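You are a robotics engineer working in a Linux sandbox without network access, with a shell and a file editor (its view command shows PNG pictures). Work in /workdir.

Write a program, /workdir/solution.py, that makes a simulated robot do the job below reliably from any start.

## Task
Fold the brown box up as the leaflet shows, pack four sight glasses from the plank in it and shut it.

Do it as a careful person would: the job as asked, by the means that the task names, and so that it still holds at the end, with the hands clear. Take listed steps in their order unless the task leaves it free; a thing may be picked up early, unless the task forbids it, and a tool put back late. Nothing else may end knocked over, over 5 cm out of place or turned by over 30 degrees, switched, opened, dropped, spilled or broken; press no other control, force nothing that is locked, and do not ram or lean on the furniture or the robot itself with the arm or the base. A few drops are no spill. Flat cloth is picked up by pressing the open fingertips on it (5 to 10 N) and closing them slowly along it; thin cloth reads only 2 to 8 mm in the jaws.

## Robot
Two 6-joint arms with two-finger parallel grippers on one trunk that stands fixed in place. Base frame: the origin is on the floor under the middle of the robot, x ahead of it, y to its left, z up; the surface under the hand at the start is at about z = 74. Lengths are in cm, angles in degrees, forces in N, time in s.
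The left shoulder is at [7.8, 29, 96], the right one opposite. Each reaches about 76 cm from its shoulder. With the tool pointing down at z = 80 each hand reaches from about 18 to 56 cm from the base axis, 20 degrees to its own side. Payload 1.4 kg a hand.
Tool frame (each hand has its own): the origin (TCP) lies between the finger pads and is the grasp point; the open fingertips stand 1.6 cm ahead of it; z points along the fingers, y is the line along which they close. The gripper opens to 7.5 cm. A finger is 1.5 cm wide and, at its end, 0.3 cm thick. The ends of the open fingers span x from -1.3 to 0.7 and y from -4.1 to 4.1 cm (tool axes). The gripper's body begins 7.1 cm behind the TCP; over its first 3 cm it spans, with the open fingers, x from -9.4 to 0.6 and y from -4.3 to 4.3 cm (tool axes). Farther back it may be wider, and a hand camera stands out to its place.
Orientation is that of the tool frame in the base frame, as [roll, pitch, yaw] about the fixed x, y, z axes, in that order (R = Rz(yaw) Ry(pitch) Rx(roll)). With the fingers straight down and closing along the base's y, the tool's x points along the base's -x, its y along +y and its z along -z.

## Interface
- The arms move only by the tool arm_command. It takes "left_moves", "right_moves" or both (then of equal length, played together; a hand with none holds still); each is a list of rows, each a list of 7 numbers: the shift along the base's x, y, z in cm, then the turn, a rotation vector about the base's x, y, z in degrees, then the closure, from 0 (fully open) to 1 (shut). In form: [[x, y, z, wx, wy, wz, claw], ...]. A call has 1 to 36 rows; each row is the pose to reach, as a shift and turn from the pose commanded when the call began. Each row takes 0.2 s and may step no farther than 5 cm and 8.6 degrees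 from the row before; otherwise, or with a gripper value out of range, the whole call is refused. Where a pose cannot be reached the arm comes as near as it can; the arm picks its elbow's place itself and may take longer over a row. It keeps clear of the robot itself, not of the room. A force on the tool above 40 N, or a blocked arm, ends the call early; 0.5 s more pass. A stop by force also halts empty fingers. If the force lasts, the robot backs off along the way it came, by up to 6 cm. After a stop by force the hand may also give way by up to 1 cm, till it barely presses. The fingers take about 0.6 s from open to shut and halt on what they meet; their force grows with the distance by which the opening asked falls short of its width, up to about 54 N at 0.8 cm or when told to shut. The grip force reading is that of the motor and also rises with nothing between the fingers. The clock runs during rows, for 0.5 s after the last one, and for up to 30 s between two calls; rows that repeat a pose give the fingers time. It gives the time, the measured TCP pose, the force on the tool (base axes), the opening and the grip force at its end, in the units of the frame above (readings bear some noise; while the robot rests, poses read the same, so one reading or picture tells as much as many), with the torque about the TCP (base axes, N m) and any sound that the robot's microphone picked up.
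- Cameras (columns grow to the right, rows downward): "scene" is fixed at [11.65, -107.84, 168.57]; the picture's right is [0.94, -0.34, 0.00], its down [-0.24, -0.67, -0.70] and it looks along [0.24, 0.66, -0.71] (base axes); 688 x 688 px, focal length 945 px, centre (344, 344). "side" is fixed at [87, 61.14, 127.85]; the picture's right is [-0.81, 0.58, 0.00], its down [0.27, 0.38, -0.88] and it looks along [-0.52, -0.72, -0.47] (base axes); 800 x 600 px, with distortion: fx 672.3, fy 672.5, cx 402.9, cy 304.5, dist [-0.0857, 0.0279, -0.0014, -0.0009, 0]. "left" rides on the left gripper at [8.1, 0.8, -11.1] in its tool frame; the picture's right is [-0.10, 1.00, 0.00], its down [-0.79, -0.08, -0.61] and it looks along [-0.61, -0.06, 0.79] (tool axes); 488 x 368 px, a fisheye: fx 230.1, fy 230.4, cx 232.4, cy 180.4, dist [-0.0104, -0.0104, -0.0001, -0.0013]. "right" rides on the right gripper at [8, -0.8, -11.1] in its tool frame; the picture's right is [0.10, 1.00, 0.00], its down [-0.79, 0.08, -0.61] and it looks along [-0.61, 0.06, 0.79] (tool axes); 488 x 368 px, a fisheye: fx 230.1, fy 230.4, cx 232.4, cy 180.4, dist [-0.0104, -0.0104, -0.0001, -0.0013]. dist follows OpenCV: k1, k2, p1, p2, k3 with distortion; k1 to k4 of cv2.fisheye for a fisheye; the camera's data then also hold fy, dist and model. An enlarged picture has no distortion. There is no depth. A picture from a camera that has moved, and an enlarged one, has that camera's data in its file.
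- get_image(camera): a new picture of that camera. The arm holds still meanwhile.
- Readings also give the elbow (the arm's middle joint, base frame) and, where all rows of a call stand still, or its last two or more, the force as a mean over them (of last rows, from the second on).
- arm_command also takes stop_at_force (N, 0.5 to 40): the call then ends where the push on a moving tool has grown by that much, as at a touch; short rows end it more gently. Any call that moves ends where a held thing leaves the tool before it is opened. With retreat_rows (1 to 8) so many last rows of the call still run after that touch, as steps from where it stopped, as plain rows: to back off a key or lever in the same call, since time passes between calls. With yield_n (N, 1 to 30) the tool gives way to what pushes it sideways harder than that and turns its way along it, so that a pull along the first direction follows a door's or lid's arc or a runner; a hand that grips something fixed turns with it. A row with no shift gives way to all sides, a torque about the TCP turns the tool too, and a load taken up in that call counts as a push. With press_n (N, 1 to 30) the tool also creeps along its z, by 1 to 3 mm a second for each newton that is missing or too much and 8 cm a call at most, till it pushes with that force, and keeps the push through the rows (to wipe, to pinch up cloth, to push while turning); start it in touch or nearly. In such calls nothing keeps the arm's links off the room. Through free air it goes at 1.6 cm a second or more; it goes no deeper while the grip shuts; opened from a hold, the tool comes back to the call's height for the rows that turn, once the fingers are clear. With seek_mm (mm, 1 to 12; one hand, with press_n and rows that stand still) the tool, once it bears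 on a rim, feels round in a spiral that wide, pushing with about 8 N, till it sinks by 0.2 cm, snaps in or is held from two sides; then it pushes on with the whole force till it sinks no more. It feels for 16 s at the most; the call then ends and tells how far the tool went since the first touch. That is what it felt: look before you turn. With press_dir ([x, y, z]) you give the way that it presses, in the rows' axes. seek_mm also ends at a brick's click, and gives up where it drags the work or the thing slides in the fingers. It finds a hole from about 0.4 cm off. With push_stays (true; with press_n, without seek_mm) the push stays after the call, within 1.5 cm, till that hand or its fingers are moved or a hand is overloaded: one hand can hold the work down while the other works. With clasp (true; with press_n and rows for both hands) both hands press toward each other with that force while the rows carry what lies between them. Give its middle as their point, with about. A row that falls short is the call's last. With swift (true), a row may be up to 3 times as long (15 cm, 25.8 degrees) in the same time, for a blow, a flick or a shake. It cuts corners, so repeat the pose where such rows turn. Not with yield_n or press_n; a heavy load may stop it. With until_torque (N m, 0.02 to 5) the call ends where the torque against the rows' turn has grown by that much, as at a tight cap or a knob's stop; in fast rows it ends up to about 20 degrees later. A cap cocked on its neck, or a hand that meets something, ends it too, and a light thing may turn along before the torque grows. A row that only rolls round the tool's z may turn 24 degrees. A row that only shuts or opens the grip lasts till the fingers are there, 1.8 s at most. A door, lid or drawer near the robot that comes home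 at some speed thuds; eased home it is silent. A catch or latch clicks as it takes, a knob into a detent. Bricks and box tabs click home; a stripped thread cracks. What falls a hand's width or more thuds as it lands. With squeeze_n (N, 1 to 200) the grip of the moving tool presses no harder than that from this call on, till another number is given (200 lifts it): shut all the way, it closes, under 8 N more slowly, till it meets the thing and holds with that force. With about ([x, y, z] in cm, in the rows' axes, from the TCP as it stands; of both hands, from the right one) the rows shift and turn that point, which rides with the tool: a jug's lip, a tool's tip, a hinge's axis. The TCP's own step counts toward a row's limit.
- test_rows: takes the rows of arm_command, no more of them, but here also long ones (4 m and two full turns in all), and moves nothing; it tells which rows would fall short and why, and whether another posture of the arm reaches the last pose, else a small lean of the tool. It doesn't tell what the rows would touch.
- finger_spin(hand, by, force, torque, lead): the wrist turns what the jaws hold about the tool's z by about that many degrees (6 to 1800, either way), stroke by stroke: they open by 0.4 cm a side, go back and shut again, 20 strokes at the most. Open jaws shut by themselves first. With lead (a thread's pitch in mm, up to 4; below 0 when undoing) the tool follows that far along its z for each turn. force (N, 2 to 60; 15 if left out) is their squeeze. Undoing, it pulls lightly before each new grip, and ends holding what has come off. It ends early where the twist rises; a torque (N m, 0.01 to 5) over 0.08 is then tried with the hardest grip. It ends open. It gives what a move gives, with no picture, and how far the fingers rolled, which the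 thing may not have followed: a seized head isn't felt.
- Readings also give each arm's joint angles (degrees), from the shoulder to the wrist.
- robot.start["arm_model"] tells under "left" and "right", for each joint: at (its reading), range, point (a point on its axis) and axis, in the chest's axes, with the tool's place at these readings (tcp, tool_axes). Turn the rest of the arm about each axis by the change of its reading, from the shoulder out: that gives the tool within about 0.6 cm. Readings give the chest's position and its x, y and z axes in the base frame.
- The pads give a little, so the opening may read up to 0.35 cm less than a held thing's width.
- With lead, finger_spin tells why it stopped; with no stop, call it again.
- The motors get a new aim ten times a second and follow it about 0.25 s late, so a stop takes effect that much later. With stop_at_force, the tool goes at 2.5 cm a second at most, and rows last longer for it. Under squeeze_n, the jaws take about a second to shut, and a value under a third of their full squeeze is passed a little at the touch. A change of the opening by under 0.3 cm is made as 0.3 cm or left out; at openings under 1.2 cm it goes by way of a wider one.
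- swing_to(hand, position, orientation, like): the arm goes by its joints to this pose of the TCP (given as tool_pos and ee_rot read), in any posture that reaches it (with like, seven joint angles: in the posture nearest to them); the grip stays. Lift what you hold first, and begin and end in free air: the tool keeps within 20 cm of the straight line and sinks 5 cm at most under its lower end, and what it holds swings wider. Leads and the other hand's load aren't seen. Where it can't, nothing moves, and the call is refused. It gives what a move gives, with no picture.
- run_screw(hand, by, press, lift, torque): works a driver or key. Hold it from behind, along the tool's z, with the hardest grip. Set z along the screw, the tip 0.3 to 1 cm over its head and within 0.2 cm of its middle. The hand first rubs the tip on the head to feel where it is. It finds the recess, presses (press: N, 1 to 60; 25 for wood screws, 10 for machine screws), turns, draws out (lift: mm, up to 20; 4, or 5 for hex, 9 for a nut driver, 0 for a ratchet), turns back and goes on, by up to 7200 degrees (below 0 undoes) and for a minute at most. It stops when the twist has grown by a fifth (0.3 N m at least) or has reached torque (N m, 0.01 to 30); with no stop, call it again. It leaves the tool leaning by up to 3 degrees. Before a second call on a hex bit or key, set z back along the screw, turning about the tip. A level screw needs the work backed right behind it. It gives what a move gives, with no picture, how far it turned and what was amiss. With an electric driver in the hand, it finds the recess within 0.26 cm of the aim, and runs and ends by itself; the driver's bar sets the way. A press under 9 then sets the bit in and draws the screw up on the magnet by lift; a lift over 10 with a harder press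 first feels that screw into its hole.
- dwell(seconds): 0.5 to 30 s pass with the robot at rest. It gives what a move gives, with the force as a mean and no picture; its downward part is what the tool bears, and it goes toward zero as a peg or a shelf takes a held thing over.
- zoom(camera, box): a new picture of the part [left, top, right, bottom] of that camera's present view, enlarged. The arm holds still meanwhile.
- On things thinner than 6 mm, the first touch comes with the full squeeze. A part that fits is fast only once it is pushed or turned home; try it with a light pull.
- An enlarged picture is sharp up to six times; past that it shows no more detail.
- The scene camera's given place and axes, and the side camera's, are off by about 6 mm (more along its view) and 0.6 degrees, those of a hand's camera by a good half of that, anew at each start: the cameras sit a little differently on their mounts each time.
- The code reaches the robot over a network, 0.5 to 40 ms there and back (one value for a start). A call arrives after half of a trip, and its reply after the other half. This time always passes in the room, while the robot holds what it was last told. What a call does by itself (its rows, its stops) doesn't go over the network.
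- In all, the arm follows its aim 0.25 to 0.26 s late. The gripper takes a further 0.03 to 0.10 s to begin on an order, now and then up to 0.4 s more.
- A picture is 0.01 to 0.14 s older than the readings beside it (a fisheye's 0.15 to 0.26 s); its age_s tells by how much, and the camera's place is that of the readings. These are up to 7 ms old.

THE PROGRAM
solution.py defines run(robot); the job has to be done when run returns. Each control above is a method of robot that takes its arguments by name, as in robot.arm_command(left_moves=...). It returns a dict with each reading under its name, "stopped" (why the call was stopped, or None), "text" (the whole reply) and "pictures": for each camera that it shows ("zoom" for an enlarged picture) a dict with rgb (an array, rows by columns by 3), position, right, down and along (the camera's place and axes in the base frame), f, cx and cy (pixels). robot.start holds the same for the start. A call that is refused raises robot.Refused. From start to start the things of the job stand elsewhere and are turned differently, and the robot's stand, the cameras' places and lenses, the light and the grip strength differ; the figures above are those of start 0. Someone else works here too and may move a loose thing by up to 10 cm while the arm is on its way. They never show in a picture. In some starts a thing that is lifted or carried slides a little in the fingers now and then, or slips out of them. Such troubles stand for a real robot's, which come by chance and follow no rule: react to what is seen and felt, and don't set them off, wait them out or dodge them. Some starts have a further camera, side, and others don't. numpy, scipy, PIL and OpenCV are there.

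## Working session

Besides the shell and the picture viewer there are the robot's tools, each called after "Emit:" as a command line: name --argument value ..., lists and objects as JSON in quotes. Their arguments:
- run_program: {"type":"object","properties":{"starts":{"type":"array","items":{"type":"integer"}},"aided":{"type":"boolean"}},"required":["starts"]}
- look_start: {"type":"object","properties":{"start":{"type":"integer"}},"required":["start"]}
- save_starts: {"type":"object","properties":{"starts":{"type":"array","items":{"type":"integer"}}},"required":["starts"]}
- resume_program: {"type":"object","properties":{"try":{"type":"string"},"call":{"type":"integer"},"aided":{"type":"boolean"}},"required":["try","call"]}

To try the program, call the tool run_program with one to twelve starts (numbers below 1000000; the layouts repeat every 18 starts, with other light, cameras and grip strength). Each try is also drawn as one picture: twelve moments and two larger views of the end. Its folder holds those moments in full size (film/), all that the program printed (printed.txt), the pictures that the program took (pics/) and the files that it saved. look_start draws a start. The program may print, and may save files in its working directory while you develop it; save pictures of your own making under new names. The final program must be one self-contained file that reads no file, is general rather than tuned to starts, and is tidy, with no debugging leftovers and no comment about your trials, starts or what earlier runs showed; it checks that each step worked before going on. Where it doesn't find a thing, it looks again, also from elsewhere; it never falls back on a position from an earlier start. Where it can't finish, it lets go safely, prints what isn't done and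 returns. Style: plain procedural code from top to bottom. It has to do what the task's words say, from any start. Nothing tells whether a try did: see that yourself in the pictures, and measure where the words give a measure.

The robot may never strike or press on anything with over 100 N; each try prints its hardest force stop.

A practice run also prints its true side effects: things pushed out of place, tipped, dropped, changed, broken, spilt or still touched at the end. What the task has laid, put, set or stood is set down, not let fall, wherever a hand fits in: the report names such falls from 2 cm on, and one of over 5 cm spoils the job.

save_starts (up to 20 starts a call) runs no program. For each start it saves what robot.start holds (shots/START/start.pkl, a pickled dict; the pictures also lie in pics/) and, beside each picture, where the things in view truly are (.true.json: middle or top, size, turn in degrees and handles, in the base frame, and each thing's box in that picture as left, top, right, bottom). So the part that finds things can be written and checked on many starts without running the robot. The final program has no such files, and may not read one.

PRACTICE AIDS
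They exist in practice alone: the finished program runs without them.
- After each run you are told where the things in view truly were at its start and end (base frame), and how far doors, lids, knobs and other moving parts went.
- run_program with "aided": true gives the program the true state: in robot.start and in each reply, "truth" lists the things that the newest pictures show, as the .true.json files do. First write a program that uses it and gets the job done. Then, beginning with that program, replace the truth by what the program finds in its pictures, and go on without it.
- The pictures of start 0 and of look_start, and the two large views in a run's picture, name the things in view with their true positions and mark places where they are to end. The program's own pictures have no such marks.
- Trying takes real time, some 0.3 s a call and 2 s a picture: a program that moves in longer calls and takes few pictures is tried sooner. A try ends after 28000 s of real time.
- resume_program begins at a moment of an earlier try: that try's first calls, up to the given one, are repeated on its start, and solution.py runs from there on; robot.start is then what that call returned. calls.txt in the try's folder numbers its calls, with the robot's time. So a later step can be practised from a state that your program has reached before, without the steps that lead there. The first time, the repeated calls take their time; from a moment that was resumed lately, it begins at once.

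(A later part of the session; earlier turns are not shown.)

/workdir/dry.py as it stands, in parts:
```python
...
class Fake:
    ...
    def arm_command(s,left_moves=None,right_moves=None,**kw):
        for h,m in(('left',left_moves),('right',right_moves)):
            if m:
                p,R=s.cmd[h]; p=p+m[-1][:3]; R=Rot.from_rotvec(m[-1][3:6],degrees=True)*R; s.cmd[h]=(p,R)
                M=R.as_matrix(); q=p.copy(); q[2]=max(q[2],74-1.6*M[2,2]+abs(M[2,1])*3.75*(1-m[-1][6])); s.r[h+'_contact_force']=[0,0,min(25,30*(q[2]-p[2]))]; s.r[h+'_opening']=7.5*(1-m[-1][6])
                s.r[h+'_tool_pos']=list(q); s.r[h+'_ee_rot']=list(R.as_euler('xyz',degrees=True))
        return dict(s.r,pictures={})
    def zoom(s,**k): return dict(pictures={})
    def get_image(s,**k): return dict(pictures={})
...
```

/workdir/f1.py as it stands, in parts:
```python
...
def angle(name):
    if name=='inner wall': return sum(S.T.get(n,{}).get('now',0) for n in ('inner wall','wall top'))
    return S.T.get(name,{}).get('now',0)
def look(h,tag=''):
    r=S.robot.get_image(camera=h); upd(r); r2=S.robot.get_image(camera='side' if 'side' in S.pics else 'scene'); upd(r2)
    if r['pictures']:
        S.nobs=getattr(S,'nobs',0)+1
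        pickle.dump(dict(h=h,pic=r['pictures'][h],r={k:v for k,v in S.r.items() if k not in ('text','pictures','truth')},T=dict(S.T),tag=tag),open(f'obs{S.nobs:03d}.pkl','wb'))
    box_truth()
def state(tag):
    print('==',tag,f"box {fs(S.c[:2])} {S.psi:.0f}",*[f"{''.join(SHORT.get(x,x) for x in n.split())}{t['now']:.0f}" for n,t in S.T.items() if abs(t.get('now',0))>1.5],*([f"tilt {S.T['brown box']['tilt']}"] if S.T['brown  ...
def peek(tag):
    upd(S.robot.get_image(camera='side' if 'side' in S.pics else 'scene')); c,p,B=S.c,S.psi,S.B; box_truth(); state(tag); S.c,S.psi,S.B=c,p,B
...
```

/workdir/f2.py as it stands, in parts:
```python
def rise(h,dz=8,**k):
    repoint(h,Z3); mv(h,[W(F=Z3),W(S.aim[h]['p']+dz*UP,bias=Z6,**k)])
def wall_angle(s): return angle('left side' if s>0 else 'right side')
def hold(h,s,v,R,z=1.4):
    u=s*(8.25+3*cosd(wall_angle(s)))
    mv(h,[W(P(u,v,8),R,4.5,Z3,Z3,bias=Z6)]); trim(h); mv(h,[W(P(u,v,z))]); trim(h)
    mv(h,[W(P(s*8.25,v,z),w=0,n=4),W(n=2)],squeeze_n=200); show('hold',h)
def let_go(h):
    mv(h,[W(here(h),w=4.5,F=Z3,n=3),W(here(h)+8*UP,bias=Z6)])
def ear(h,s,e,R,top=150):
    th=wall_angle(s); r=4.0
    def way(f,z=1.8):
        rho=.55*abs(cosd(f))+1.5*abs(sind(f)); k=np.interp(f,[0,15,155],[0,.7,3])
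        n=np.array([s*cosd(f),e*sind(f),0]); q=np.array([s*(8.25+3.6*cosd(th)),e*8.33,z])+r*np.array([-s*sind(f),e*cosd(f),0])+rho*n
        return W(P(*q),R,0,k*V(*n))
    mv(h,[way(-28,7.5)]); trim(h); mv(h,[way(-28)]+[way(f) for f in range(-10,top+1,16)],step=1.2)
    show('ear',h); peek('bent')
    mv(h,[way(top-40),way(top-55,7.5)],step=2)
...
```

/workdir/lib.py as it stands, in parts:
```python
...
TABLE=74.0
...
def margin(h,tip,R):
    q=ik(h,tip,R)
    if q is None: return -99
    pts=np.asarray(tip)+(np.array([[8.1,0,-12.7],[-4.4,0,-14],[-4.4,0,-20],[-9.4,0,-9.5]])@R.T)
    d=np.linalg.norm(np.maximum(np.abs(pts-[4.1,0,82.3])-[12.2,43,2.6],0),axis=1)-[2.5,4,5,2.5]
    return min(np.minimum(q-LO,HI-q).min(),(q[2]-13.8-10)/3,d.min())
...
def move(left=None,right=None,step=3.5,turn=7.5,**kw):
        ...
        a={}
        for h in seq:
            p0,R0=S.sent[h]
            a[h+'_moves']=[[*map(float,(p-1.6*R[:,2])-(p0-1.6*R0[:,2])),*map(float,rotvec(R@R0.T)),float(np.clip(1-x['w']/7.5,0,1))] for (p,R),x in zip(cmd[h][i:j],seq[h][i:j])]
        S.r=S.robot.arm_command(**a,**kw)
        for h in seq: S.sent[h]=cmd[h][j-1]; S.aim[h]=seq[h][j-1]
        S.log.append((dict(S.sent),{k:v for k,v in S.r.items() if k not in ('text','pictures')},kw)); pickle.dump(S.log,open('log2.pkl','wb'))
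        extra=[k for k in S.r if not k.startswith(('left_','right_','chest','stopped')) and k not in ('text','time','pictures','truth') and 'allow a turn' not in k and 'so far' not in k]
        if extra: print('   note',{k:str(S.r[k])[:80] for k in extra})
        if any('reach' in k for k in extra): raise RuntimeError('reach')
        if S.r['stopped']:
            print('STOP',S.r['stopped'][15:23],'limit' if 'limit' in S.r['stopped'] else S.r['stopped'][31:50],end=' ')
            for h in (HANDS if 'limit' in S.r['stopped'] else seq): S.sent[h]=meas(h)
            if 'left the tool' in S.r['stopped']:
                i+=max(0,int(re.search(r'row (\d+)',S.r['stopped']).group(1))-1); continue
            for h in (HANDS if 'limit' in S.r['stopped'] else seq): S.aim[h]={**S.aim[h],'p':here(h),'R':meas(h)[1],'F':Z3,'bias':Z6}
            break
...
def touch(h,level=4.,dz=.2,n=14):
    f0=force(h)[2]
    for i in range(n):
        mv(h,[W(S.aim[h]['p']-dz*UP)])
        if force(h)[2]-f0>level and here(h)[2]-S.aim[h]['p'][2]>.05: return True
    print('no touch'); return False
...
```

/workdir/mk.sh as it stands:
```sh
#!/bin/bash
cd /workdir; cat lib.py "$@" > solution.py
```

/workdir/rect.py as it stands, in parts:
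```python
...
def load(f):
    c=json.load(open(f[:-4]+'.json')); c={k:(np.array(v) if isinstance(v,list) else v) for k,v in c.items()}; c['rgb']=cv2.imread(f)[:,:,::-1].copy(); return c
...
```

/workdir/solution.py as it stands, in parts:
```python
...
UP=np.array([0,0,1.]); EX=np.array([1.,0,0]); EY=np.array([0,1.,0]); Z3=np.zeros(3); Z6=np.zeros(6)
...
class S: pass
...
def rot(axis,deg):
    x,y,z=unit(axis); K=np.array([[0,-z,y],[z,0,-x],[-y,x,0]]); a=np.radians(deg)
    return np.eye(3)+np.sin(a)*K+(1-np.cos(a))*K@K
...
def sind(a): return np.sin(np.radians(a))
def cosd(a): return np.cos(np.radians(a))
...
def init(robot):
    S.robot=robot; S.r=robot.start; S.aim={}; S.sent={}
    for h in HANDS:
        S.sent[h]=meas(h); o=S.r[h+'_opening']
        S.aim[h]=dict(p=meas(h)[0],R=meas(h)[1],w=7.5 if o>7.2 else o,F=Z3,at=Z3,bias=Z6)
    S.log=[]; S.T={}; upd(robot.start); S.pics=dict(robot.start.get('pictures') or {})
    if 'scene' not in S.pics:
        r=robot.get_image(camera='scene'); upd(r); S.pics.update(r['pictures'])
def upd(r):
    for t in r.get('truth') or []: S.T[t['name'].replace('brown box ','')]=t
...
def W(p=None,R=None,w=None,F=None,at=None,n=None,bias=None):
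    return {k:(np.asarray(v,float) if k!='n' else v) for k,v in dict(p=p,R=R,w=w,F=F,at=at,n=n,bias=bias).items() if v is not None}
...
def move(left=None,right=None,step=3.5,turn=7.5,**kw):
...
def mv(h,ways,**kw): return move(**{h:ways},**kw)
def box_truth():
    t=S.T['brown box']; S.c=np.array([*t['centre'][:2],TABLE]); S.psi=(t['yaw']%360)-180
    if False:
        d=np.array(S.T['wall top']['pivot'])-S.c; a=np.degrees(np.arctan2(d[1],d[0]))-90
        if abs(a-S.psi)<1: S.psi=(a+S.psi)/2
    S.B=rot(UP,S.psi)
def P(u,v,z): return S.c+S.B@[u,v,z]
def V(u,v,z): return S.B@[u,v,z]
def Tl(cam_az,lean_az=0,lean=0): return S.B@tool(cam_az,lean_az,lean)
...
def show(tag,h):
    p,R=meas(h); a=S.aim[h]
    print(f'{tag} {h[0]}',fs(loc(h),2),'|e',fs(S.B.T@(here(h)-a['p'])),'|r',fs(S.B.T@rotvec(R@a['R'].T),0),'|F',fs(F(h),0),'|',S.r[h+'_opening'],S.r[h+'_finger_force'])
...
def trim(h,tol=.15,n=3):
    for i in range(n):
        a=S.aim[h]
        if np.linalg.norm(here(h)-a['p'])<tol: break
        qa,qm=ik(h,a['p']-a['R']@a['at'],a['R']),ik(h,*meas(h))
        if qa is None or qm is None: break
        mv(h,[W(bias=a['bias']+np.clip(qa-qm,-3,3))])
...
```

```bash
cd /workdir
python3 - <<'E'
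s=open('f2.py').read()
s=s[:s.index('def ear(')]
s+='''def tilted(R,az,deg): return rot(S.B@rot(UP,az)@[0,-1,0],deg)@R
def ear(h,s,e,R,top=150):
    th=wall_angle(s); r=4.1; w=3.6; R=tilted(R,90+90*s,8); at=np.array([0,np.sign(R[:,1]@V(s,0,0))*w/2,0])
    def way(f,z=1.3,off=0):
        rho=1.2*abs(sind(f))+.7*max(0,-cosd(f))+off; k=np.interp(f,[0,15,155],[0,1.5,4])
        n=np.array([s*cosd(f),e*sind(f),0]); q=np.array([s*(8.4+z*cosd(82)),e*8.33,z])+r*np.array([-s*sind(f),e*cosd(f),0])+rho*n
        return W(P(*q),R,w,k*V(*n),at)
    mv(h,[way(0,7,1.5)]); trim(h); mv(h,[way(0,1.3,1.8)]+[way(f) for f in range(0,top+1,15)],step=1.)
    show('ear',h); peek('bent')
    mv(h,[way(top-40),way(top-55,7.5)],step=2)
def ears():
    hold('left',-1,6,tilted(Tl(90,270,32),0,6)); look('right'); state('held')
    for s,e in ((1,1),(1,-1),(-1,-1)): ear('right',s,e,Tl(270,90,8 if e>0 else 33))
    let_go('left'); mv('left',[W(P(-9,12,9),Tl(90,270,25),3.6)]); look('right'); state('ears')
    hold('right',1,-4,tilted(Tl(270,90,25),180,4)); look('left'); state('held')
    ear('left',-1,1,Tl(90,270,33)); look('left'); state('ears')
def front():
    h='left'; side=20; u=1.
    def way(v,z,lean,w,Fv=0,Fz=0): return W(P(u,v,z),tilted(Tl(180,0,side),270,lean),w,V(0,Fv,Fz),np.array([0,-w/2,0]))
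    def arc(a,r=7,k=2): return way(8.65+r*cosd(a),.15+r*sind(a),45,0,k*sind(a),-k*cosd(a))
    a=dict(S.aim['right']); piv=P(0,-8.68,0)
    def pitch(b): Q=rot(V(1,0,0),b); return W(piv+Q@(a['p']-piv),Q@a['R'])
    mv(h,[way(16,12,45,0),way(21,9,45,0)]); mv('right',[pitch(15)],turn=3); mv(h,[way(20.3,2.6,45,0)]); trim(h); peek('pitched')
    mv(h,[way(15.2,2.4,45,0)],step=1); peek('under')
    move(left=[{**arc(x),'n':3} for x in (30,42,54)],right=[{**pitch(x),'n':3} for x in (10,5,0)]); peek('54'); show('',h)
    mv(h,[arc(x,k=3) for x in (66,78,90)],step=.8); peek('90'); show('',h)
    for v,z,lean,w,fv,fz in ((7.2,7.2,38,4.5,3,-2),(5.8,6.2,30,4.5,3,-4),(5.2,4.8,25,4.3,0,5),(5.4,3.2,14,3.8,-3,4),(6.0,1.6,4,3.0,-3,2),(6.8,1.2,0,2.1,0,0)):
        mv(h,[way(v,z,lean,w,fv,abs(fz))],step=.6,turn=4); peek(f'{v} {z}'); show('',h)
    mv(h,[W(P(u,8.35,1.2),w=0,at=Z3,F=Z3,n=5),W(n=3)]); peek('shut'); show('',h); print(S.r['text'][-300:])
    let_go(h); look(h); state('front')
'''
open('f2.py','w').write(s)
E
cat > e1.py <<'E'
def run(robot):
    init(robot); upd(robot.get_image(camera='side')); box_truth(); S.pics['side']=0
    S.aim['left']['w']=0.
    for s,e in ((1,1),(1,-1),(-1,-1)): ear('right',s,e,Tl(270,90,8 if e>0 else 33))
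    let_go('left'); mv('left',[W(P(-9,12,9),Tl(90,270,25),3.6)]); look('right'); state('ears')
    hold('right',1,-4,tilted(Tl(270,90,25),180,4)); look('left'); state('held')
    ear('left',-1,1,Tl(90,270,33)); look('left'); state('ears')
    front()
E
./mk.sh f1.py f2.py e1.py; cat > e2.py <<'E'
def run(robot):
    init(robot); box_truth(); S.T['brown box']['centre']=[38,-17.4,74]; S.T['brown box']['yaw']=183; box_truth()
    for n in ('left side','right side'): S.T[n]['now']=80
    ears(); front()
E
cp solution.py s1.py; ./mk.sh f1.py f2.py e2.py; sed -i "s/return dict(s.r,pictures={})/return dict(s.r,pictures={},text='')/" dry.py; python3 dry.py 15; cp s1.py solution.py
```

```text
Traceback (most recent call last):
  File "/workdir/dry.py", line 22, in <module>
    with contextlib.redirect_stdout(o): runpy.run_path('/workdir/solution.py')['run'](Fake(int(n)))
                                        ~~~~~~~~~~~~~~~~~~~~~~~~~~~~~~~~~~~~~~~~~~~~~^^^^^^^^^^^^^^
  File "/workdir/solution.py", line 314, in run
    for n in ('left side','right side'): S.T[n]['now']=80
                                         ~~~^^^
KeyError: 'left side'
```

```bash
cd /workdir && sed -i "s/S.T\[n\]\['now'\]=80/S.T[n]={'now':80}/" e2.py && cp solution.py s1.py; ./mk.sh f1.py f2.py e2.py; python3 dry.py 15; cp s1.py solution.py
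```

```text
15 [('UNREACH gap 12 13 -1.0', 'UNREACH gap 0 '), ('UNREACH gap 0 2 -1.3', 'UNREACH gap 3 '), ('UNREACH gap 3 6 -0.1', 'hold l -8.25 6'), ('UNREACH gap 0 13 -1.1', 'ear r 6.85 5.0')]
```

```bash
cd /workdir && sed -i "s/    ears(); front()/    mv('right',[W(P(6,-8,10),Tl(270,90,22),0)]); ears(); front()/" e2.py && cp solution.py s1.py; ./mk.sh f1.py f2.py e2.py; python3 dry.py 15; cp s1.py solution.py
```

```text
15 []
```

Emit:
resume_program --try "050_start15" --call 405 --aided true

```text
start 15: the program ran to its end; ended at 488 s after 79 calls; force stops 0; side effects: sg box left side is still touched; picture: runs/052_start15/film.png
truly, at the start (base frame, cm): brown box middle [43.7, -16.9, 74.1], turned -174.0 degrees; sight glass middle [48.5, 8.7, 75.8], turned 80.0 degrees; brown box inside top [43.7, -17.1, 74.3], turned -174.0 degrees; sight glass middle [32.5, 8.7, 75.8], turned 0.0 degrees; sight glass middle [56.5, 8.7, 75.8], turned 120.0 degrees; sight glass middle [40.5, 8.7, 75.8], turned 40.0 degrees; plank middle [44.5, 8.7, 74.4], turned -90.0 degrees; brown box right side middle [33.4, -18.0, 74.1], turned to 0.0 degrees (shut 90.0, open 0.0); brown box right front ear middle [32.3, -7.0, 74.1], turned to -0.0 degrees (shut 90.0, open 0.0); brown box inner wall middle [42.1, -1.3, 74.1], turned to 0.0 degrees (shut 90.0, open 0.0); brown box wall top middle [42.3, -3.7, 74.1], turned to -0.0 degrees (shut 90.0, open 0.0); brown box front wall middle [42.6, -6.2, 74.1], turned to -0.0 degrees (shut 90.0, open 0.0); brown box right back ear middle [34.5, -28.7, 74.1], turned to 0.0 degrees (shut 90.0, open 0.0); brown box back wall middle [44.8, -27.7, 74.1], turned to -0.0 degrees (shut 90.0, open 0.0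); brown box left front ear middle [52.8, -4.9, 74.1], turned to -0.0 degrees (shut 90.0, open 0.0); duster middle [64.8, 21.9, 76.0], its own corners [[53.0, 22.4, 74.1], [65.1, 27.8, 74.1], [76.0, 13.9, 76.5], [72.8, 23.3, 75.8]], 21% lying open
truly, at the end (base frame, cm): brown box middle [37.6, -17.3, 74.2], turned -179.0 degrees; sight glass middle [48.5, 8.7, 75.8], turned 80.0 degrees; brown box inside top [37.6, -17.5, 74.3], turned -179.0 degrees; sight glass middle [32.5, 8.7, 75.8], turned 0.0 degrees; sight glass middle [56.5, 8.7, 75.8], turned 120.0 degrees; sight glass middle [40.5, 8.7, 75.8], turned 40.0 degrees; brown box left back ear middle [43.7, -25.9, 76.5], turned to 80.6 degrees (shut 90.0, open 0.0); brown box left side middle [45.9, -17.1, 76.4], turned to 85.5 degrees (shut 90.0, open 0.0); brown box inner wall middle [37.4, -7.9, 79.2], turned to 69.6 degrees (shut 90.0, open 0.0); brown box wall top middle [37.3, -6.0, 77.9], turned to 32.5 degrees (shut 90.0, open 0.0); brown box front wall middle [37.4, -7.4, 75.9], turned to 51.8 degrees (shut 90.0, open 0.0); brown box left front ear middle [43.0, -8.6, 76.6], turned to 83.6 degrees (shut 90.0, open 0.0); brown box back wall middle [37.9, -28.2, 74.2], turned to -0.1 degrees (shut 90.0, open 0.0); brown box right front ear middle [31.7, -8.8, 76.6], turned to 81.7 degrees (shut 90.0, open 0.0); brown box right back ear middle [31.8, -26.0, 76.6], turned to 86.1 degrees (shut 90.0, open 0.0); brown box right side middle [29.2, -17.6, 76.3], turned to 83.0 degrees (shut 90.0, open 0.0)
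truly, parts that move: brown box right side turns from 90 (shut) to 0 (open) degrees: 0 at the start, 0 to 89.3 on the way, 83 at the end; brown box right front ear turns from 90 (shut) to 0 (open) degrees: -0 at the start, -0 to 156.4 on the way, 81.7 at the end; brown box inner wall turns from 90 (shut) to 0 (open) degrees: 0 at the start, 0 to 118.8 on the way, 69.6 at the end; brown box wall top turns from 90 (shut) to 0 (open) degrees: -0 at the start, -0.1 to 65.3 on the way, 32.5 at the end; brown box front wall turns from 90 (shut) to 0 (open) degrees: -0 at the start, -0 to 91.2 on the way, 51.8 at the end; brown box right back ear turns from 90 (shut) to 0 (open) degrees: 0 at the start, -1.1 to 165.8 on the way, 86.1 at the end; brown box back wall turns from 90 (shut) to 0 (open) degrees: -0 at the start, -0.8 to 11.3 on the way, -0.1 at the end; brown box left front ear turns from 90 (shut) to 0 (open) degrees: -0 at the start, -0 to 158.5 on the way, 83.6 at the end
4 -5.10 1.59 |e 1.4 0.3 0.3 |r 1 -3 1 |F -2 -0 2 | 3.62 0.1
== bent box 38.0 -17.5 3 NS89 FbE160 FS76 FfE80
ear r -6.25 -5.35 1.07 |e -0.8 0.0 -0.2 |r 0 2 1 |F 4 -3 -1 | 3.61 0.1
== bent box 38.0 -17.6 2 NS89 FbE81 FS74 NbE166 FfE80
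== ears box 38.0 -17.6 2 NS83 FbE81 FS74 NbE86 FfE80
hold r 8.21 -3.91 1.19 |e -0.0 0.1 -0.2 |r 0 0 0 |F 4 -0 1 | 0.22 53.0
== held box 37.9 -17.3 0 NS83 FbE81 FS85 NbE86 FfE80
ear l -6.44 5.03 1.50 |e -1.0 -0.4 0.2 |r -1 1 -2 |F -1 3 1 | 3.62 0.1
== bent box 37.8 -17.4 0 NfE156 NS79 FbE81 FS85 NbE86 FfE80
== ears box 37.8 -17.4 0 NfE80 NS75 FbE81 FS85 NbE86 FfE80
== pitched box 37.7 -17.8 0 NfE79 NS75 FbE81 bW11 FS85 NbE86 FfE80 tilt 14
== under box 37.7 -17.8 0 NfE79 NS75 FbE81 bW11 FS85 NbE86 FfE80 tilt 14
== 54 box 37.2 -17.1 2 NfE79 NS75 fW43 FbE81 WT8 IW6 bW2 FS89 NbE86 FfE85 tilt 5
 l 0.93 12.74 5.74 |e -0.1 -0.0 -0.1 |r -0 -0 -0 |F -0 2 -4 | 0.0 40.6
== 90 box 37.4 -17.7 2 NfE89 NS75 fW87 FbE81 WT5 IW3 FS84 NbE86 FfE89
 l 0.93 8.40 7.80 |e -0.1 -0.2 0.7 |r -1 -1 -1 |F -1 4 1 | 0.0 40.4
== 7.2 7.2 box 37.4 -17.8 1 NfE93 NS75 fW91 FbE81 WT15 IW13 FS85 NbE86 FfE96
 l 1.18 6.61 8.45 |e 0.2 -0.6 1.3 |r -3 -0 1 |F -2 4 4 | 4.54 0.1
== 5.8 6.2 box 37.4 -17.9 1 NfE100 NS77 fW91 FbE81 WT41 IW14 FS85 NbE86 FfE100
 l 1.24 5.20 7.24 |e 0.2 -0.6 1.0 |r -2 -0 1 |F -2 3 4 | 4.54 0.2
== 5.2 4.8 box 37.4 -17.9 1 NfE105 NS83 fW91 FbE81 WT65 IW14 FS85 NbE86 FfE98
 l 1.29 4.61 5.71 |e 0.3 -0.6 0.9 |r -3 -0 1 |F -0 1 6 | 4.28 1.3
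== 5.4 3.2 box 37.4 -17.8 1 NfE89 NS86 fW86 FbE81 WT63 IW63 FS85 NbE86 FfE89
 l 1.38 5.40 3.73 |e 0.4 -0.0 0.5 |r -1 -0 1 |F -2 1 5 | 3.72 1.5
== 6.0 1.6 box 37.5 -17.6 1 NfE89 NS86 fW88 FbE81 WT59 IW87 FS86 NbE86 FfE89
 l 1.43 5.78 2.25 |e 0.4 -0.2 0.7 |r -1 -1 1 |F 1 -1 5 | 3.13 1.3
STOP 3 (left  he held thing left  == 6.8 1.2 box 37.6 -17.4 1 NfE90 NS87 fW89 FbE81 WT59 IW103 FS87 NbE86 FfE90 tilt 1
 l 1.44 6.45 1.97 |e 0.4 -0.3 0.8 |r -1 -2 1 |F 1 -2 4 | 2.06 2.8
STOP 1 (left  he held thing left  == shut box 37.6 -17.4 1 NfE90 NS88 fW91 FbE81 WT61 IW119 FS88 NbE86 FfE90 tilt 2
 l 1.47 7.99 1.68 |e 0.5 -0.4 0.5 |r -1 -2 2 |F 2 -3 1 | 0.86 20.1
0
right_joint angles: [7.0, 46.1, 0.0, 89.7, 46.9, 64.8, -86.2]
right_elbow: [26.89, -27.42, 114.31]
left joints allow a turn about the tool's z of: [170.0, -60.0]
chest position: [0.01, 0.01, 96.01]
chest axes: [[1.0, 0.0, 0.0], [0.0, 1.0, 0.0], [0.0, 0.0, 1.0]]
stops so far: 2, the hardest at 46 N
== front box 37.6 -17.3 1 NfE82 NS83 fW52 FbE81 WT32 IW70 FS86 NbE86 FfE84
```

```bash
cd /workdir
tail -6 runs/052_start15/calls.txt; cat > e1.py <<'E'
def run(robot):
    init(robot); upd(robot.get_image(camera='side')); box_truth(); S.pics['side']=0
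    S.aim['left']['w']=0.; S.aim['right']['w']=0.; h='left'
    mv(h,[W(n=3)]); show('',h)
    for f in (6,12,18,24):
        mv(h,[W(F=f*UP,n=3)]); peek(f); show('',h)
    mv(h,[W(F=Z3)]); let_go(h); look(h); state('front'); print(S.T['inner wall'],S.T['brown box'])
E
./mk.sh f1.py f2.py e1.py
```

```text
479 479.5 s arm_command
480 486.5 s arm_command
481 486.5 s get_image
482 488.2 s arm_command
483 488.2 s get_image
484 488.2 s get_image
```

Emit:
resume_program --try "052_start15" --call 481 --aided true

```text
start 15: the program ran to its end; ended at 495 s after 15 calls; force stops 0; side effects: sg box left side is still touched; picture: runs/053_start15/film.png
truly, at the start (base frame, cm): brown box middle [43.7, -16.9, 74.1], turned -174.0 degrees; sight glass middle [48.5, 8.7, 75.8], turned 80.0 degrees; brown box inside top [43.7, -17.1, 74.3], turned -174.0 degrees; sight glass middle [32.5, 8.7, 75.8], turned 0.0 degrees; sight glass middle [56.5, 8.7, 75.8], turned 120.0 degrees; sight glass middle [40.5, 8.7, 75.8], turned 40.0 degrees; plank middle [44.5, 8.7, 74.4], turned -90.0 degrees; brown box right side middle [33.4, -18.0, 74.1], turned to 0.0 degrees (shut 90.0, open 0.0); brown box right front ear middle [32.3, -7.0, 74.1], turned to -0.0 degrees (shut 90.0, open 0.0); brown box inner wall middle [42.1, -1.3, 74.1], turned to 0.0 degrees (shut 90.0, open 0.0); brown box wall top middle [42.3, -3.7, 74.1], turned to -0.0 degrees (shut 90.0, open 0.0); brown box front wall middle [42.6, -6.2, 74.1], turned to -0.0 degrees (shut 90.0, open 0.0); brown box right back ear middle [34.5, -28.7, 74.1], turned to 0.0 degrees (shut 90.0, open 0.0); brown box back wall middle [44.8, -27.7, 74.1], turned to -0.0 degrees (shut 90.0,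 open 0.0); brown box left front ear middle [52.8, -4.9, 74.1], turned to -0.0 degrees (shut 90.0, open 0.0); duster middle [64.8, 21.9, 76.0], its own corners [[53.0, 22.4, 74.1], [65.1, 27.8, 74.1], [76.0, 13.9, 76.5], [72.8, 23.3, 75.8]], 21% lying open
truly, at the end (base frame, cm): brown box middle [37.5, -17.2, 74.2], turned -179.0 degrees; sight glass middle [48.5, 8.7, 75.8], turned 80.0 degrees; brown box inside top [37.5, -17.4, 74.4], turned -179.0 degrees; sight glass middle [32.5, 8.7, 75.8], turned 0.0 degrees; sight glass middle [56.5, 8.7, 75.8], turned 120.0 degrees; sight glass middle [40.5, 8.7, 75.8], turned 40.0 degrees; brown box left back ear middle [43.6, -25.8, 76.5], turned to 80.6 degrees (shut 90.0, open 0.0); brown box left side middle [45.8, -17.0, 76.4], turned to 85.2 degrees (shut 90.0, open 0.0); brown box inner wall middle [37.2, -7.8, 79.3], turned to 70.8 degrees (shut 90.0, open 0.0); brown box wall top middle [37.2, -5.9, 78.1], turned to 32.0 degrees (shut 90.0, open 0.0); brown box front wall middle [37.2, -7.2, 76.0], turned to 52.0 degrees (shut 90.0, open 0.0); brown box left front ear middle [42.9, -8.5, 76.7], turned to 83.5 degrees (shut 90.0, open 0.0); brown box right front ear middle [31.5, -8.7, 76.8], turned to 81.8 degrees (shut 90.0, open 0.0); brown box back wall middle [37.7, -28.0, 74.2], turned to 0.3 degrees (shut 90.0, open 0.0); brown box right side middle [29.1, -17.4, 76.4], turned to 83.0 degrees (shut 90.0, open 0.0); brown box right back ear middle [31.7, -25.9, 76.6], turned to 86.1 degrees (shut 90.0, open 0.0)
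truly, parts that move: brown box right side turns from 90 (shut) to 0 (open) degrees: 0 at the start, 0 to 89.3 on the way, 83 at the end; brown box right front ear turns from 90 (shut) to 0 (open) degrees: -0 at the start, -0 to 156.4 on the way, 81.8 at the end; brown box inner wall turns from 90 (shut) to 0 (open) degrees: 0 at the start, 0 to 119 on the way, 70.8 at the end; brown box wall top turns from 90 (shut) to 0 (open) degrees: -0 at the start, -0.1 to 65.3 on the way, 32 at the end; brown box front wall turns from 90 (shut) to 0 (open) degrees: -0 at the start, -0 to 91.2 on the way, 52 at the end; brown box right back ear turns from 90 (shut) to 0 (open) degrees: 0 at the start, -1.1 to 165.8 on the way, 86.1 at the end; brown box back wall turns from 90 (shut) to 0 (open) degrees: -0 at the start, -0.8 to 11.3 on the way, 0.3 at the end; brown box left front ear turns from 90 (shut) to 0 (open) degrees: -0 at the start, -0 to 158.5 on the way, 83.5 at the end
 l 1.80 7.99 1.67 |e -0.0 0.0 0.0 |r 0 0 0 |F 2 -3 2 | 0.86 20.3
== 6 box 37.6 -17.4 1 IW119 fW91 WT60 FfE90 FbE81 FS88 NfE90 NS88 NbE86 tilt 1
 l 1.65 7.96 1.55 |e -0.2 -0.0 -0.1 |r -0 -0 -0 |F 2 -4 5 | 0.86 20.5
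== 12 box 37.6 -17.4 1 IW119 fW91 WT60 FfE90 FbE81 FS88 NfE90 NS88 NbE86 tilt 1
 l 1.54 8.06 1.43 |e -0.3 0.1 -0.2 |r 0 0 -0 |F -0 2 6 | 0.86 20.4
== 18 box 37.6 -17.4 1 IW119 fW91 WT60 FfE90 FbE81 FS88 NfE90 NS88 NbE86 tilt 1
 l 1.53 8.15 1.28 |e -0.3 0.2 -0.4 |r 0 0 -0 |F 1 -3 12 | 0.86 19.8
== 24 box 37.6 -17.4 1 IW119 fW91 WT60 FfE90 FbE81 FS87 NfE90 NS88 NbE86
 l 1.47 8.18 1.09 |e -0.3 0.2 -0.6 |r 0 0 -0 |F 0 -1 16 | 0.86 20.9
== front box 37.5 -17.2 1 IW71 fW52 WT32 FfE84 FbE81 FS85 NfE82 NS83 NbE86 tilt 1
{'name': 'brown box inner wall', 'centre': [37.2, -7.8, 79.3], 'handles': [[37.3, -9.0, 79.8]], 'moves': 'turns', 'axis': [1.0, 0.02, 0.0], 'pivot': [37.2, -5.9, 78.4], 'now': 70.8, 'shut_open': [90.0, 0.0]} {'name': 'brown box', 'centre': [37.5, -17.2, 74.2], 'size': [16.3, 17.3, 0.3], 'yaw': -179.0, 'tilt': 1, 'foot_top_z': [74.0, 74.5]}
```

```bash
cd /workdir
sed -i "s/print('==',tag,f\"box {fs(S.c\[:2\])} {S.psi:.0f}\"/print('==',tag,f\"t{S.r['time']:.0f} box {fs(S.c[:2])} {S.psi:.0f}\"/" f1.py; sed -n '452,466p' runs/052_start15/calls.txt | tr '\n' ';'
cat > e1.py <<'E'
def run(robot):
    init(robot); upd(robot.get_image(camera='side')); box_truth(); S.pics['side']=0
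    S.aim['left']['w']=0.; S.aim['right']['w']=0.; h='left'; side=20; u=1.
    def way(v,z,lean,w,Fv=0,Fz=0): return W(P(u,v,z),tilted(Tl(180,0,side),270,lean),w,V(0,Fv,Fz),np.array([0,-w/2,0]))
    for i,(v,z,lean,w,fv,fz) in enumerate(((7.5,7.0,38,4.2,3,2),(6.4,6.0,30,4.0,3,4),(5.9,4.9,25,3.6,0,5),(5.9,4.0,20,3.4,0,5),(5.9,3.2,14,3.3,-3,4),(6.0,1.6,4,3.0,-3,2),(6.8,1.0,0,2.1,0,0))):
        mv(h,[way(v,z,lean,w,fv,fz)],step=.6,turn=4); peek(f'{v} {z}'); show('',h)
        if i==1: mv('right',[W(w=3.,n=3)])
    mv(h,[W(P(u,8.35,1.0),w=0,at=Z3,F=Z3,n=5),W(n=3)]); peek('shut'); show('',h)
    let_go(h); look(h); state('front')
E
./mk.sh f1.py f2.py e1.py
```

```text
452 452.9 s get_image;453 456.7 s arm_command;454 458.6 s arm_command;455 459.5 s arm_command;456 460.3 s arm_command;457 461.0 s arm_command;458 461.7 s arm_command;459 461.7 s get_image;460 463.5 s arm_command;461 463.5 s get_image;462 465.9 s arm_command;463 465.9 s get_image;464 467.8 s arm_command;465 467.9 s get_image;466 469.2 s arm_command;
```

Emit:
resume_program --try "052_start15" --call 465 --aided true

```text
start 15: the program ran to its end; ended at 483 s after 22 calls; force stops 0; side effects: none; picture: runs/054_start15/film.png
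truly, at the start (base frame, cm): brown box middle [43.7, -16.9, 74.1], turned -174.0 degrees; sight glass middle [48.5, 8.7, 75.8], turned 80.0 degrees; brown box inside top [43.7, -17.1, 74.3], turned -174.0 degrees; sight glass middle [32.5, 8.7, 75.8], turned 0.0 degrees; sight glass middle [56.5, 8.7, 75.8], turned 120.0 degrees; sight glass middle [40.5, 8.7, 75.8], turned 40.0 degrees; plank middle [44.5, 8.7, 74.4], turned -90.0 degrees; brown box right side middle [33.4, -18.0, 74.1], turned to 0.0 degrees (shut 90.0, open 0.0); brown box right front ear middle [32.3, -7.0, 74.1], turned to -0.0 degrees (shut 90.0, open 0.0); brown box inner wall middle [42.1, -1.3, 74.1], turned to 0.0 degrees (shut 90.0, open 0.0); brown box wall top middle [42.3, -3.7, 74.1], turned to -0.0 degrees (shut 90.0, open 0.0); brown box front wall middle [42.6, -6.2, 74.1], turned to -0.0 degrees (shut 90.0, open 0.0); brown box right back ear middle [34.5, -28.7, 74.1], turned to 0.0 degrees (shut 90.0, open 0.0); brown box back wall middle [44.8, -27.7, 74.1], turned to -0.0 degrees (shut 90.0, open 0.0); brown box left front ear middle [52.8, -4.9, 74.1], turned to -0.0 degrees (shut 90.0, open 0.0); duster middle [64.8, 21.9, 76.0], its own corners [[53.0, 22.4, 74.1], [65.1, 27.8, 74.1], [76.0, 13.9, 76.5], [72.8, 23.3, 75.8]], 21% lying open
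truly, at the end (base frame, cm): brown box middle [37.2, -18.1, 74.2], turned -179.0 degrees; sight glass middle [48.5, 8.7, 75.8], turned 80.0 degrees; brown box inside top [37.2, -18.3, 74.3], turned -179.0 degrees; sight glass middle [32.5, 8.7, 75.8], turned 0.0 degrees; sight glass middle [56.5, 8.7, 75.8], turned 120.0 degrees; sight glass middle [40.5, 8.7, 75.8], turned 40.0 degrees; brown box left side middle [45.4, -18.0, 76.3], turned to 88.2 degrees (shut 90.0, open 0.0); brown box left back ear middle [43.2, -26.7, 76.4], turned to 80.2 degrees (shut 90.0, open 0.0); brown box wall top middle [37.1, -9.8, 78.6], turned to 70.0 degrees (shut 90.0, open 0.0); brown box inner wall middle [37.1, -10.1, 76.6], turned to 108.1 degrees (shut 90.0, open 0.0); brown box front wall middle [37.1, -9.4, 76.3], turned to 89.7 degrees (shut 90.0, open 0.0); brown box right front ear middle [31.6, -9.9, 76.4], turned to 89.6 degrees (shut 90.0, open 0.0); brown box back wall middle [37.4, -28.9, 74.2], turned to -0.2 degrees (shut 90.0, open 0.0); brown box right side middle [29.0, -18.3, 76.3], turned to 88.2 degrees (shut 90.0, open 0.0); brown box right back ear middle [31.6, -26.7, 76.4], turned to 85.7 degrees (shut 90.0, open 0.0); brown box left lid wing middle [47.0, -39.3, 74.2], turned to 1.4 degrees (shut 90.0, open 0.0)
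truly, parts that move: brown box right side turns from 90 (shut) to 0 (open) degrees: 0 at the start, 0 to 89.5 on the way, 88.2 at the end; brown box right front ear turns from 90 (shut) to 0 (open) degrees: -0 at the start, -0 to 156.4 on the way, 89.6 at the end; brown box inner wall turns from 90 (shut) to 0 (open) degrees: 0 at the start, 0 to 108.1 on the way, 108.1 at the end; brown box wall top turns from 90 (shut) to 0 (open) degrees: -0 at the start, -0.1 to 93.4 on the way, 70 at the end; brown box front wall turns from 90 (shut) to 0 (open) degrees: -0 at the start, -0 to 91.4 on the way, 89.7 at the end; brown box right back ear turns from 90 (shut) to 0 (open) degrees: 0 at the start, -1.1 to 165.8 on the way, 85.7 at the end; brown box back wall turns from 90 (shut) to 0 (open) degrees: -0 at the start, -0.7 to 11.3 on the way, -0.2 at the end; brown box left front ear turns from 90 (shut) to 0 (open) degrees: -0 at the start, -0 to 158.5 on the way, 89.6 at the end
== 7.5 7.0 t469 box 37.4 -17.8 1 IW13 WT19 FbE81 FS84 fW91 FfE100 NfE94 NbE86 NS75
 l 1.39 6.63 8.13 |e 0.4 -0.9 1.1 |r -3 -1 0 |F -0 3 4 | 4.24 0.4
== 6.4 6.0 t471 box 37.4 -17.8 1 IW14 WT44 FbE81 FS85 fW91 FfE103 NfE101 NbE86 NS78
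 l 1.42 5.39 6.95 |e 0.4 -1.0 0.9 |r -3 -0 1 |F -1 4 4 | 3.94 0.2
== 5.9 4.9 t474 box 37.4 -17.9 1 IW13 WT64 FbE81 FS84 fW91 FfE102 NfE105 NbE86 NS83
 l 1.43 5.09 5.70 |e 0.4 -0.8 0.8 |r -3 -0 1 |F -1 3 8 | 3.7 2.8
== 5.9 4.0 t475 box 37.4 -17.9 1 IW30 WT65 FbE81 FS85 fW91 FfE99 NfE104 NbE86 NS85
 l 1.38 5.13 4.88 |e 0.4 -0.8 0.9 |r -3 0 1 |F -1 5 12 | 3.41 1.4
== 5.9 3.2 t476 box 37.4 -17.9 1 IW46 WT81 FbE81 FS88 fW88 FfE91 NfE91 NbE86 NS88
 l 1.45 5.60 3.50 |e 0.5 -0.3 0.3 |r -1 0 1 |F -0 1 4 | 3.41 1.2
== 6.0 1.6 t477 box 37.3 -17.4 1 IW56 WT93 FbE80 FS89 fW88 FfE89 NfE89 NbE86 NS89
 l 1.37 5.85 1.85 |e 0.4 -0.2 0.3 |r -1 0 1 |F -0 1 4 | 2.86 1.0
== 6.8 1.0 t478 box 37.2 -17.8 1 IW65 WT93 FbE80 FS90 fW89 FfE90 NfE90 NbE86 NS90
 l 1.32 6.17 1.54 |e 0.3 -0.6 0.5 |r -2 -0 1 |F 1 3 5 | 2.18 11.9
== shut t481 box 37.2 -18.2 1 IW108 WT72 FbE80 FS88 fW90 FfE90 NfE90 NbE86 NS88
 l 1.42 7.53 1.47 |e 0.4 -0.8 0.5 |r -2 -1 1 |F 3 -4 8 | 0.88 28.3
== front t483 box 37.2 -18.1 1 IW108 WT70 FbE80 FS88 fW90 FfE90 NfE90 NbE86 NS88
```

```bash
cd /workdir
python3 - <<'E'
import pickle
L=pickle.load(open('runs/054_start15/log2.pkl','rb'))
print(set(k for c,r,kw in L for k in r))
print([r.get('sound') or r.get('heard') for c,r,kw in L])
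E
tail -3 runs/054_start15/calls.txt
cat > t.py <<'E'
exec(open('lib.py').read())
def setbox(x,y,psi): S.c=np.array([x,y,74.]); S.psi=psi; S.B=rot(UP,psi)
def lidframe(bw,l):
    g=bw+l; return P(0,-8.68-4.37*cosd(bw),.15+4.37*sind(bw)),V(0,-cosd(g),sind(g)),V(0,sind(g),cosd(g))
def wingpose(s,f,bw,l,flip,lean):
    o,d,n=lidframe(bw,l); e=s*cosd(f)*V(1,0,0)+sind(f)*n
    z=-(d*cosd(lean)+e*sind(lean)); x=(e*cosd(lean)-d*sind(lean))*flip
    return o+V(s*7.78,0,0)+12*d+2.2*e,np.c_[x,np.cross(z,x),z]
for bw,l in ((47,0),(47,14),(47,40)):
  print(bw,l)
  for x,y in ((34,-10),(38,-10),(38,-17),(42,-10),(42,-17)):
    t=''
    for psi in (-30,-15,0,15,30):
        setbox(x,y,psi); t+=f' |{psi}:'
        for s in (1,-1):
            best=max((min(margin('right',*wingpose(s,f,bw,l,flip,lean)) for f in range(0,126,25)),flip,lean) for flip,lean in ((-1,0),(-1,15),(-1,30),(1,38),(1,50)))
            t+=f' {best[0]:.0f}({best[1]*(best[2]+.1):.0f})'
    print(x,y,t)
E
python3 t.py
```

```text
{'right_mean force', 'left_tool_pos', 'stops so far', 'left_finger_force', 'left_joint angles', 'right_finger_force', 'right_ee_rot', 'left_moment', 'left_mean force', 'stopped', 'right_elbow', 'left_contact_force', 'right_contact_force', 'chest axes', 'right_opening', 'truth', 'left_ee_rot', "right joints allow a turn about the tool's z of", 'time', 'right_moment', 'left_elbow', 'right_tool_pos', "left joints allow a turn about the tool's z of", 'chest position', 'left_opening', 'right_joint angles'}
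[None, None, None, None, None, None, None, None, None, None]
485 482.9 s arm_command
486 483.0 s get_image
487 483.0 s get_image
47 0
34 -10  |-30: 11(-15) 1(-30) |-15: 5(-15) -0(38) |0: -16(-15) 2(38) |15: -99(50) 2(38) |30: -99(50) 4(38)
38 -10  |-30: 13(-15) 1(-30) |-15: 3(-15) -2(38) |0: -25(-0) 2(38) |15: -99(50) 4(38) |30: -99(50) -3(38)
38 -17  |-30: 7(-15) -2(38) |-15: -12(-15) 2(38) |0: -99(50) 2(38) |15: -99(50) 4(38) |30: -99(50) -2(50)
42 -10  |-30: 16(-15) -3(-15) |-15: -6(-0) -3(38) |0: -99(50) 3(38) |15: -99(50) 0(38) |30: -99(50) -15(38)
42 -17  |-30: 8(-15) -6(38) |-15: -21(-0) 2(38) |0: -99(50) 3(38) |15: -99(50) -2(38) |30: -99(50) -14(50)
47 14
34 -10  |-30: 15(-15) 9(-0) |-15: 12(-15) 4(-30) |0: -7(-15) -5(38) |15: -24(-0) 5(38) |30: -99(50) 7(38)
38 -10  |-30: 18(-15) 6(-15) |-15: 6(-0) -5(-30) |0: -10(-0) -5(38) |15: -99(50) 6(38) |30: -99(50) 3(38)
38 -17  |-30: 13(-15) 4(-30) |-15: -5(-15) -7(38) |0: -22(-0) 5(38) |15: -99(50) 6(38) |30: -99(50) 6(38)
42 -10  |-30: 18(-15) 6(-15) |-15: 6(-0) -18(-30) |0: -10(-0) -4(38) |15: -99(50) 2(38) |30: -99(50) -3(38)
42 -17  |-30: 10(-0) 3(-30) |-15: -6(-0) -8(38) |0: -99(50) 5(38) |15: -99(50) 3(38) |30: -99(50) -1(38)
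47 40
34 -10  |-30: 18(-0) 11(-0) |-15: 21(-0) 9(-15) |0: 14(-0) -11(-30) |15: -0(-0) -25(38) |30: -14(-0) -9(38)
38 -10  |-30: 21(-0) 11(-0) |-15: 16(-0) 2(-15) |0: 9(-0) -27(-30) |15: -99(50) -22(38) |30: -99(50) -6(38)
38 -17  |-30: 21(-0) 9(-15) |-15: 15(-0) -6(-30) |0: 1(-0) -27(38) |15: -12(-0) -11(38) |30: -99(50) 6(38)
42 -10  |-30: 16(-0) 11(-0) |-15: 9(-0) -4(-30) |0: -99(50) -35(38) |15: -99(50) -20(38) |30: -99(50) -3(38)
42 -17  |-30: 16(-0) 8(-15) |-15: 10(-0) -19(-30) |0: -99(50) -25(38) |15: -99(50) -9(38) |30: -99(50) 8(38)
```

```bash
cd /workdir && python3 - <<'E'
s=open('lib.py').read()
s=s.replace("        if extra: print(","        for l in S.r.get('text','').splitlines():\n            if re.search('click|thud|crack|heard|sound',l): print('   SOUND',l[:90])\n        if extra: print(")
open('lib.py','w').write(s)
E
cat > f3.py <<'E'
def setbox(c,psi): S.c=np.r_[c[:2],TABLE]; S.psi=psi; S.B=rot(UP,psi)
def carry(h,c,psi):
    a=S.aim[h]; p=S.B.T@(a['p']-S.c); R=S.B.T@a['R']; c0,p0=S.c.copy(),S.psi; ways=[]
    for t in np.linspace(0,1,5)[1:]:
        setbox(c0[:2]+t*(np.array(c)-c0[:2]),p0+t*(psi-p0)); ways.append(W(P(*p),S.B@R))
    mv(h,ways,step=1.5,turn=5)
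def lidframe(bw=None,l=None):
    if bw is None: bw,l=angle('back wall'),angle('lid')
    g=bw+l; return P(0,-8.68-4.37*cosd(bw),.15+4.37*sind(bw)),V(0,-cosd(g),sind(g)),V(0,sind(g),cosd(g))
def hold_front():
    h='left'; R=Tl(180,0,20)
    mv(h,[W(P(0,8.35,8),R,4.,Z3,Z3,bias=Z6)]); trim(h); mv(h,[W(P(0,8.35,1.6))]); trim(h); mv(h,[W(w=0,n=4),W(n=2)],squeeze_n=200); show('hold',h)
def raise_lid():
    h='right'; a=dict(S.aim['left']); piv=P(0,8.8,0); R=Tl(180,90,45)
    def pitch(b): Q=rot(V(1,0,0),-b); return W(piv+Q@(a['p']-piv),Q@a['R'])
    def arc(g,r=20): return W(P(0,-8.68-r*cosd(g),r*sind(g)),R,0)
    mv(h,[W(P(0,-20,18),R,0,Z3,Z3,bias=Z6),W(P(0,-36,16))]); mv('left',[pitch(14)],turn=3); mv(h,[W(P(0,-35,3.5))]); peek('pitched')
    mv(h,[W(P(0,-28.5,3.5))],step=1.5)
    move(right=[{**arc(g),'n':3} for g in (20,30,40)],left=[{**pitch(b),'n':3} for b in (9,4,0)]); peek('40')
    mv(h,[arc(g) for g in (55,70,85,95)]+[W(P(0,-8.68+15*sind(x),4.5+15*cosd(x))) for x in (15,30)],step=2); peek('up'); show('',h)
    mv(h,[W(P(0,-12,24)),W(P(0,-22,28))])
def wingpose(s,f,lean,back=0,fr=None):
    o,d,n=fr; e=s*cosd(f)*V(1,0,0)+sind(f)*n
    z=-(d*cosd(lean)+e*sind(lean)); x=-(e*cosd(lean)-d*sind(lean))
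    return W(o+V(s*7.78,0,0)+12*d+2.2*e-back*z,np.c_[x,np.cross(z,x),z])
def wing(s,top=120):
    h='right'; fr=lidframe(); lean=5 if s>0 else 10
    mv(h,[{**wingpose(s,0,lean,10,fr),'w':4.},wingpose(s,0,lean,6,fr)]); trim(h); mv(h,[wingpose(s,0,lean,0,fr)],step=1.5); trim(h)
    mv(h,[W(w=0,n=4),W(n=2)],squeeze_n=25); show('wing',h)
    mv(h,[wingpose(s,f,lean,0,fr) for f in range(15,top+1,15)],turn=6); peek('rolled'); show('',h)
    mv(h,[wingpose(s,f,lean,0,fr) for f in (95,80,65)]); mv(h,[W(w=3.,n=3),wingpose(s,65,lean,10,fr)]); peek('let')
E
cat > e1.py <<'E'
def run(robot):
    init(robot); upd(robot.get_image(camera='side')); box_truth(); S.pics['side']=0
    let_go('right'); mv('right',[W(P(4,-14,14),Tl(225,90,25),0)]); h='left'
    hold_front()
    for f in (10,20): mv(h,[W(F=f*UP,n=3)]); peek(f); show('',h)
    mv(h,[W(P(0,8.35,1.6),F=Z3)]); let_go(h)
    mv(h,[W(P(0,8.35,7),Tl(110,270,20),0)]); trim(h); mv(h,[W(P(0,8.1,5.2))]); touch(h)
    for f in (10,20): mv(h,[W(F=f*UP,n=3)]); peek(f); show('',h)
    rise(h,3); look(h); state('pressed'); hold_front(); look('right'); carry(h,(38,-11),0); look('right'); state('placed')
    raise_lid(); look('right'); state('raised')
E
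./mk.sh f1.py f2.py f3.py e1.py; cp solution.py s1.py
cat > e2.py <<'E'
def run(robot):
    init(robot); setbox((38,-11),0); S.T['brown box']['centre']=[38,-11,74]; S.T['brown box']['yaw']=180
    mv('right',[W(P(4,-14,14),Tl(225,90,25),0)]); hold_front(); raise_lid(); carry('left',(38,-11),-35)
    S.T['back wall']={'now':47}; S.T['lid']={'now':12}
    wing(1); mv('right',[wingpose(-1,0,10,10,lidframe())]); wing(-1)
E
./mk.sh f1.py f2.py f3.py e2.py; python3 dry.py 15; cp s1.py solution.py
```

```text
15 [('UNREACH right 11 12 -25.1', 'UNREACH right '), ('UNREACH right 0 4 -16.9', '== pitched t0 '), ('UNREACH right 7 8 -20.3', 'UNREACH right '), ('UNREACH right 0 7 -11.6', 'wing r 9.98 -1'), ('UNREACH right 15 16 -0.4', 'UNREACH right '), ('UNREACH right 0 3 -0.4', 'wing r -9.98 -')]
```

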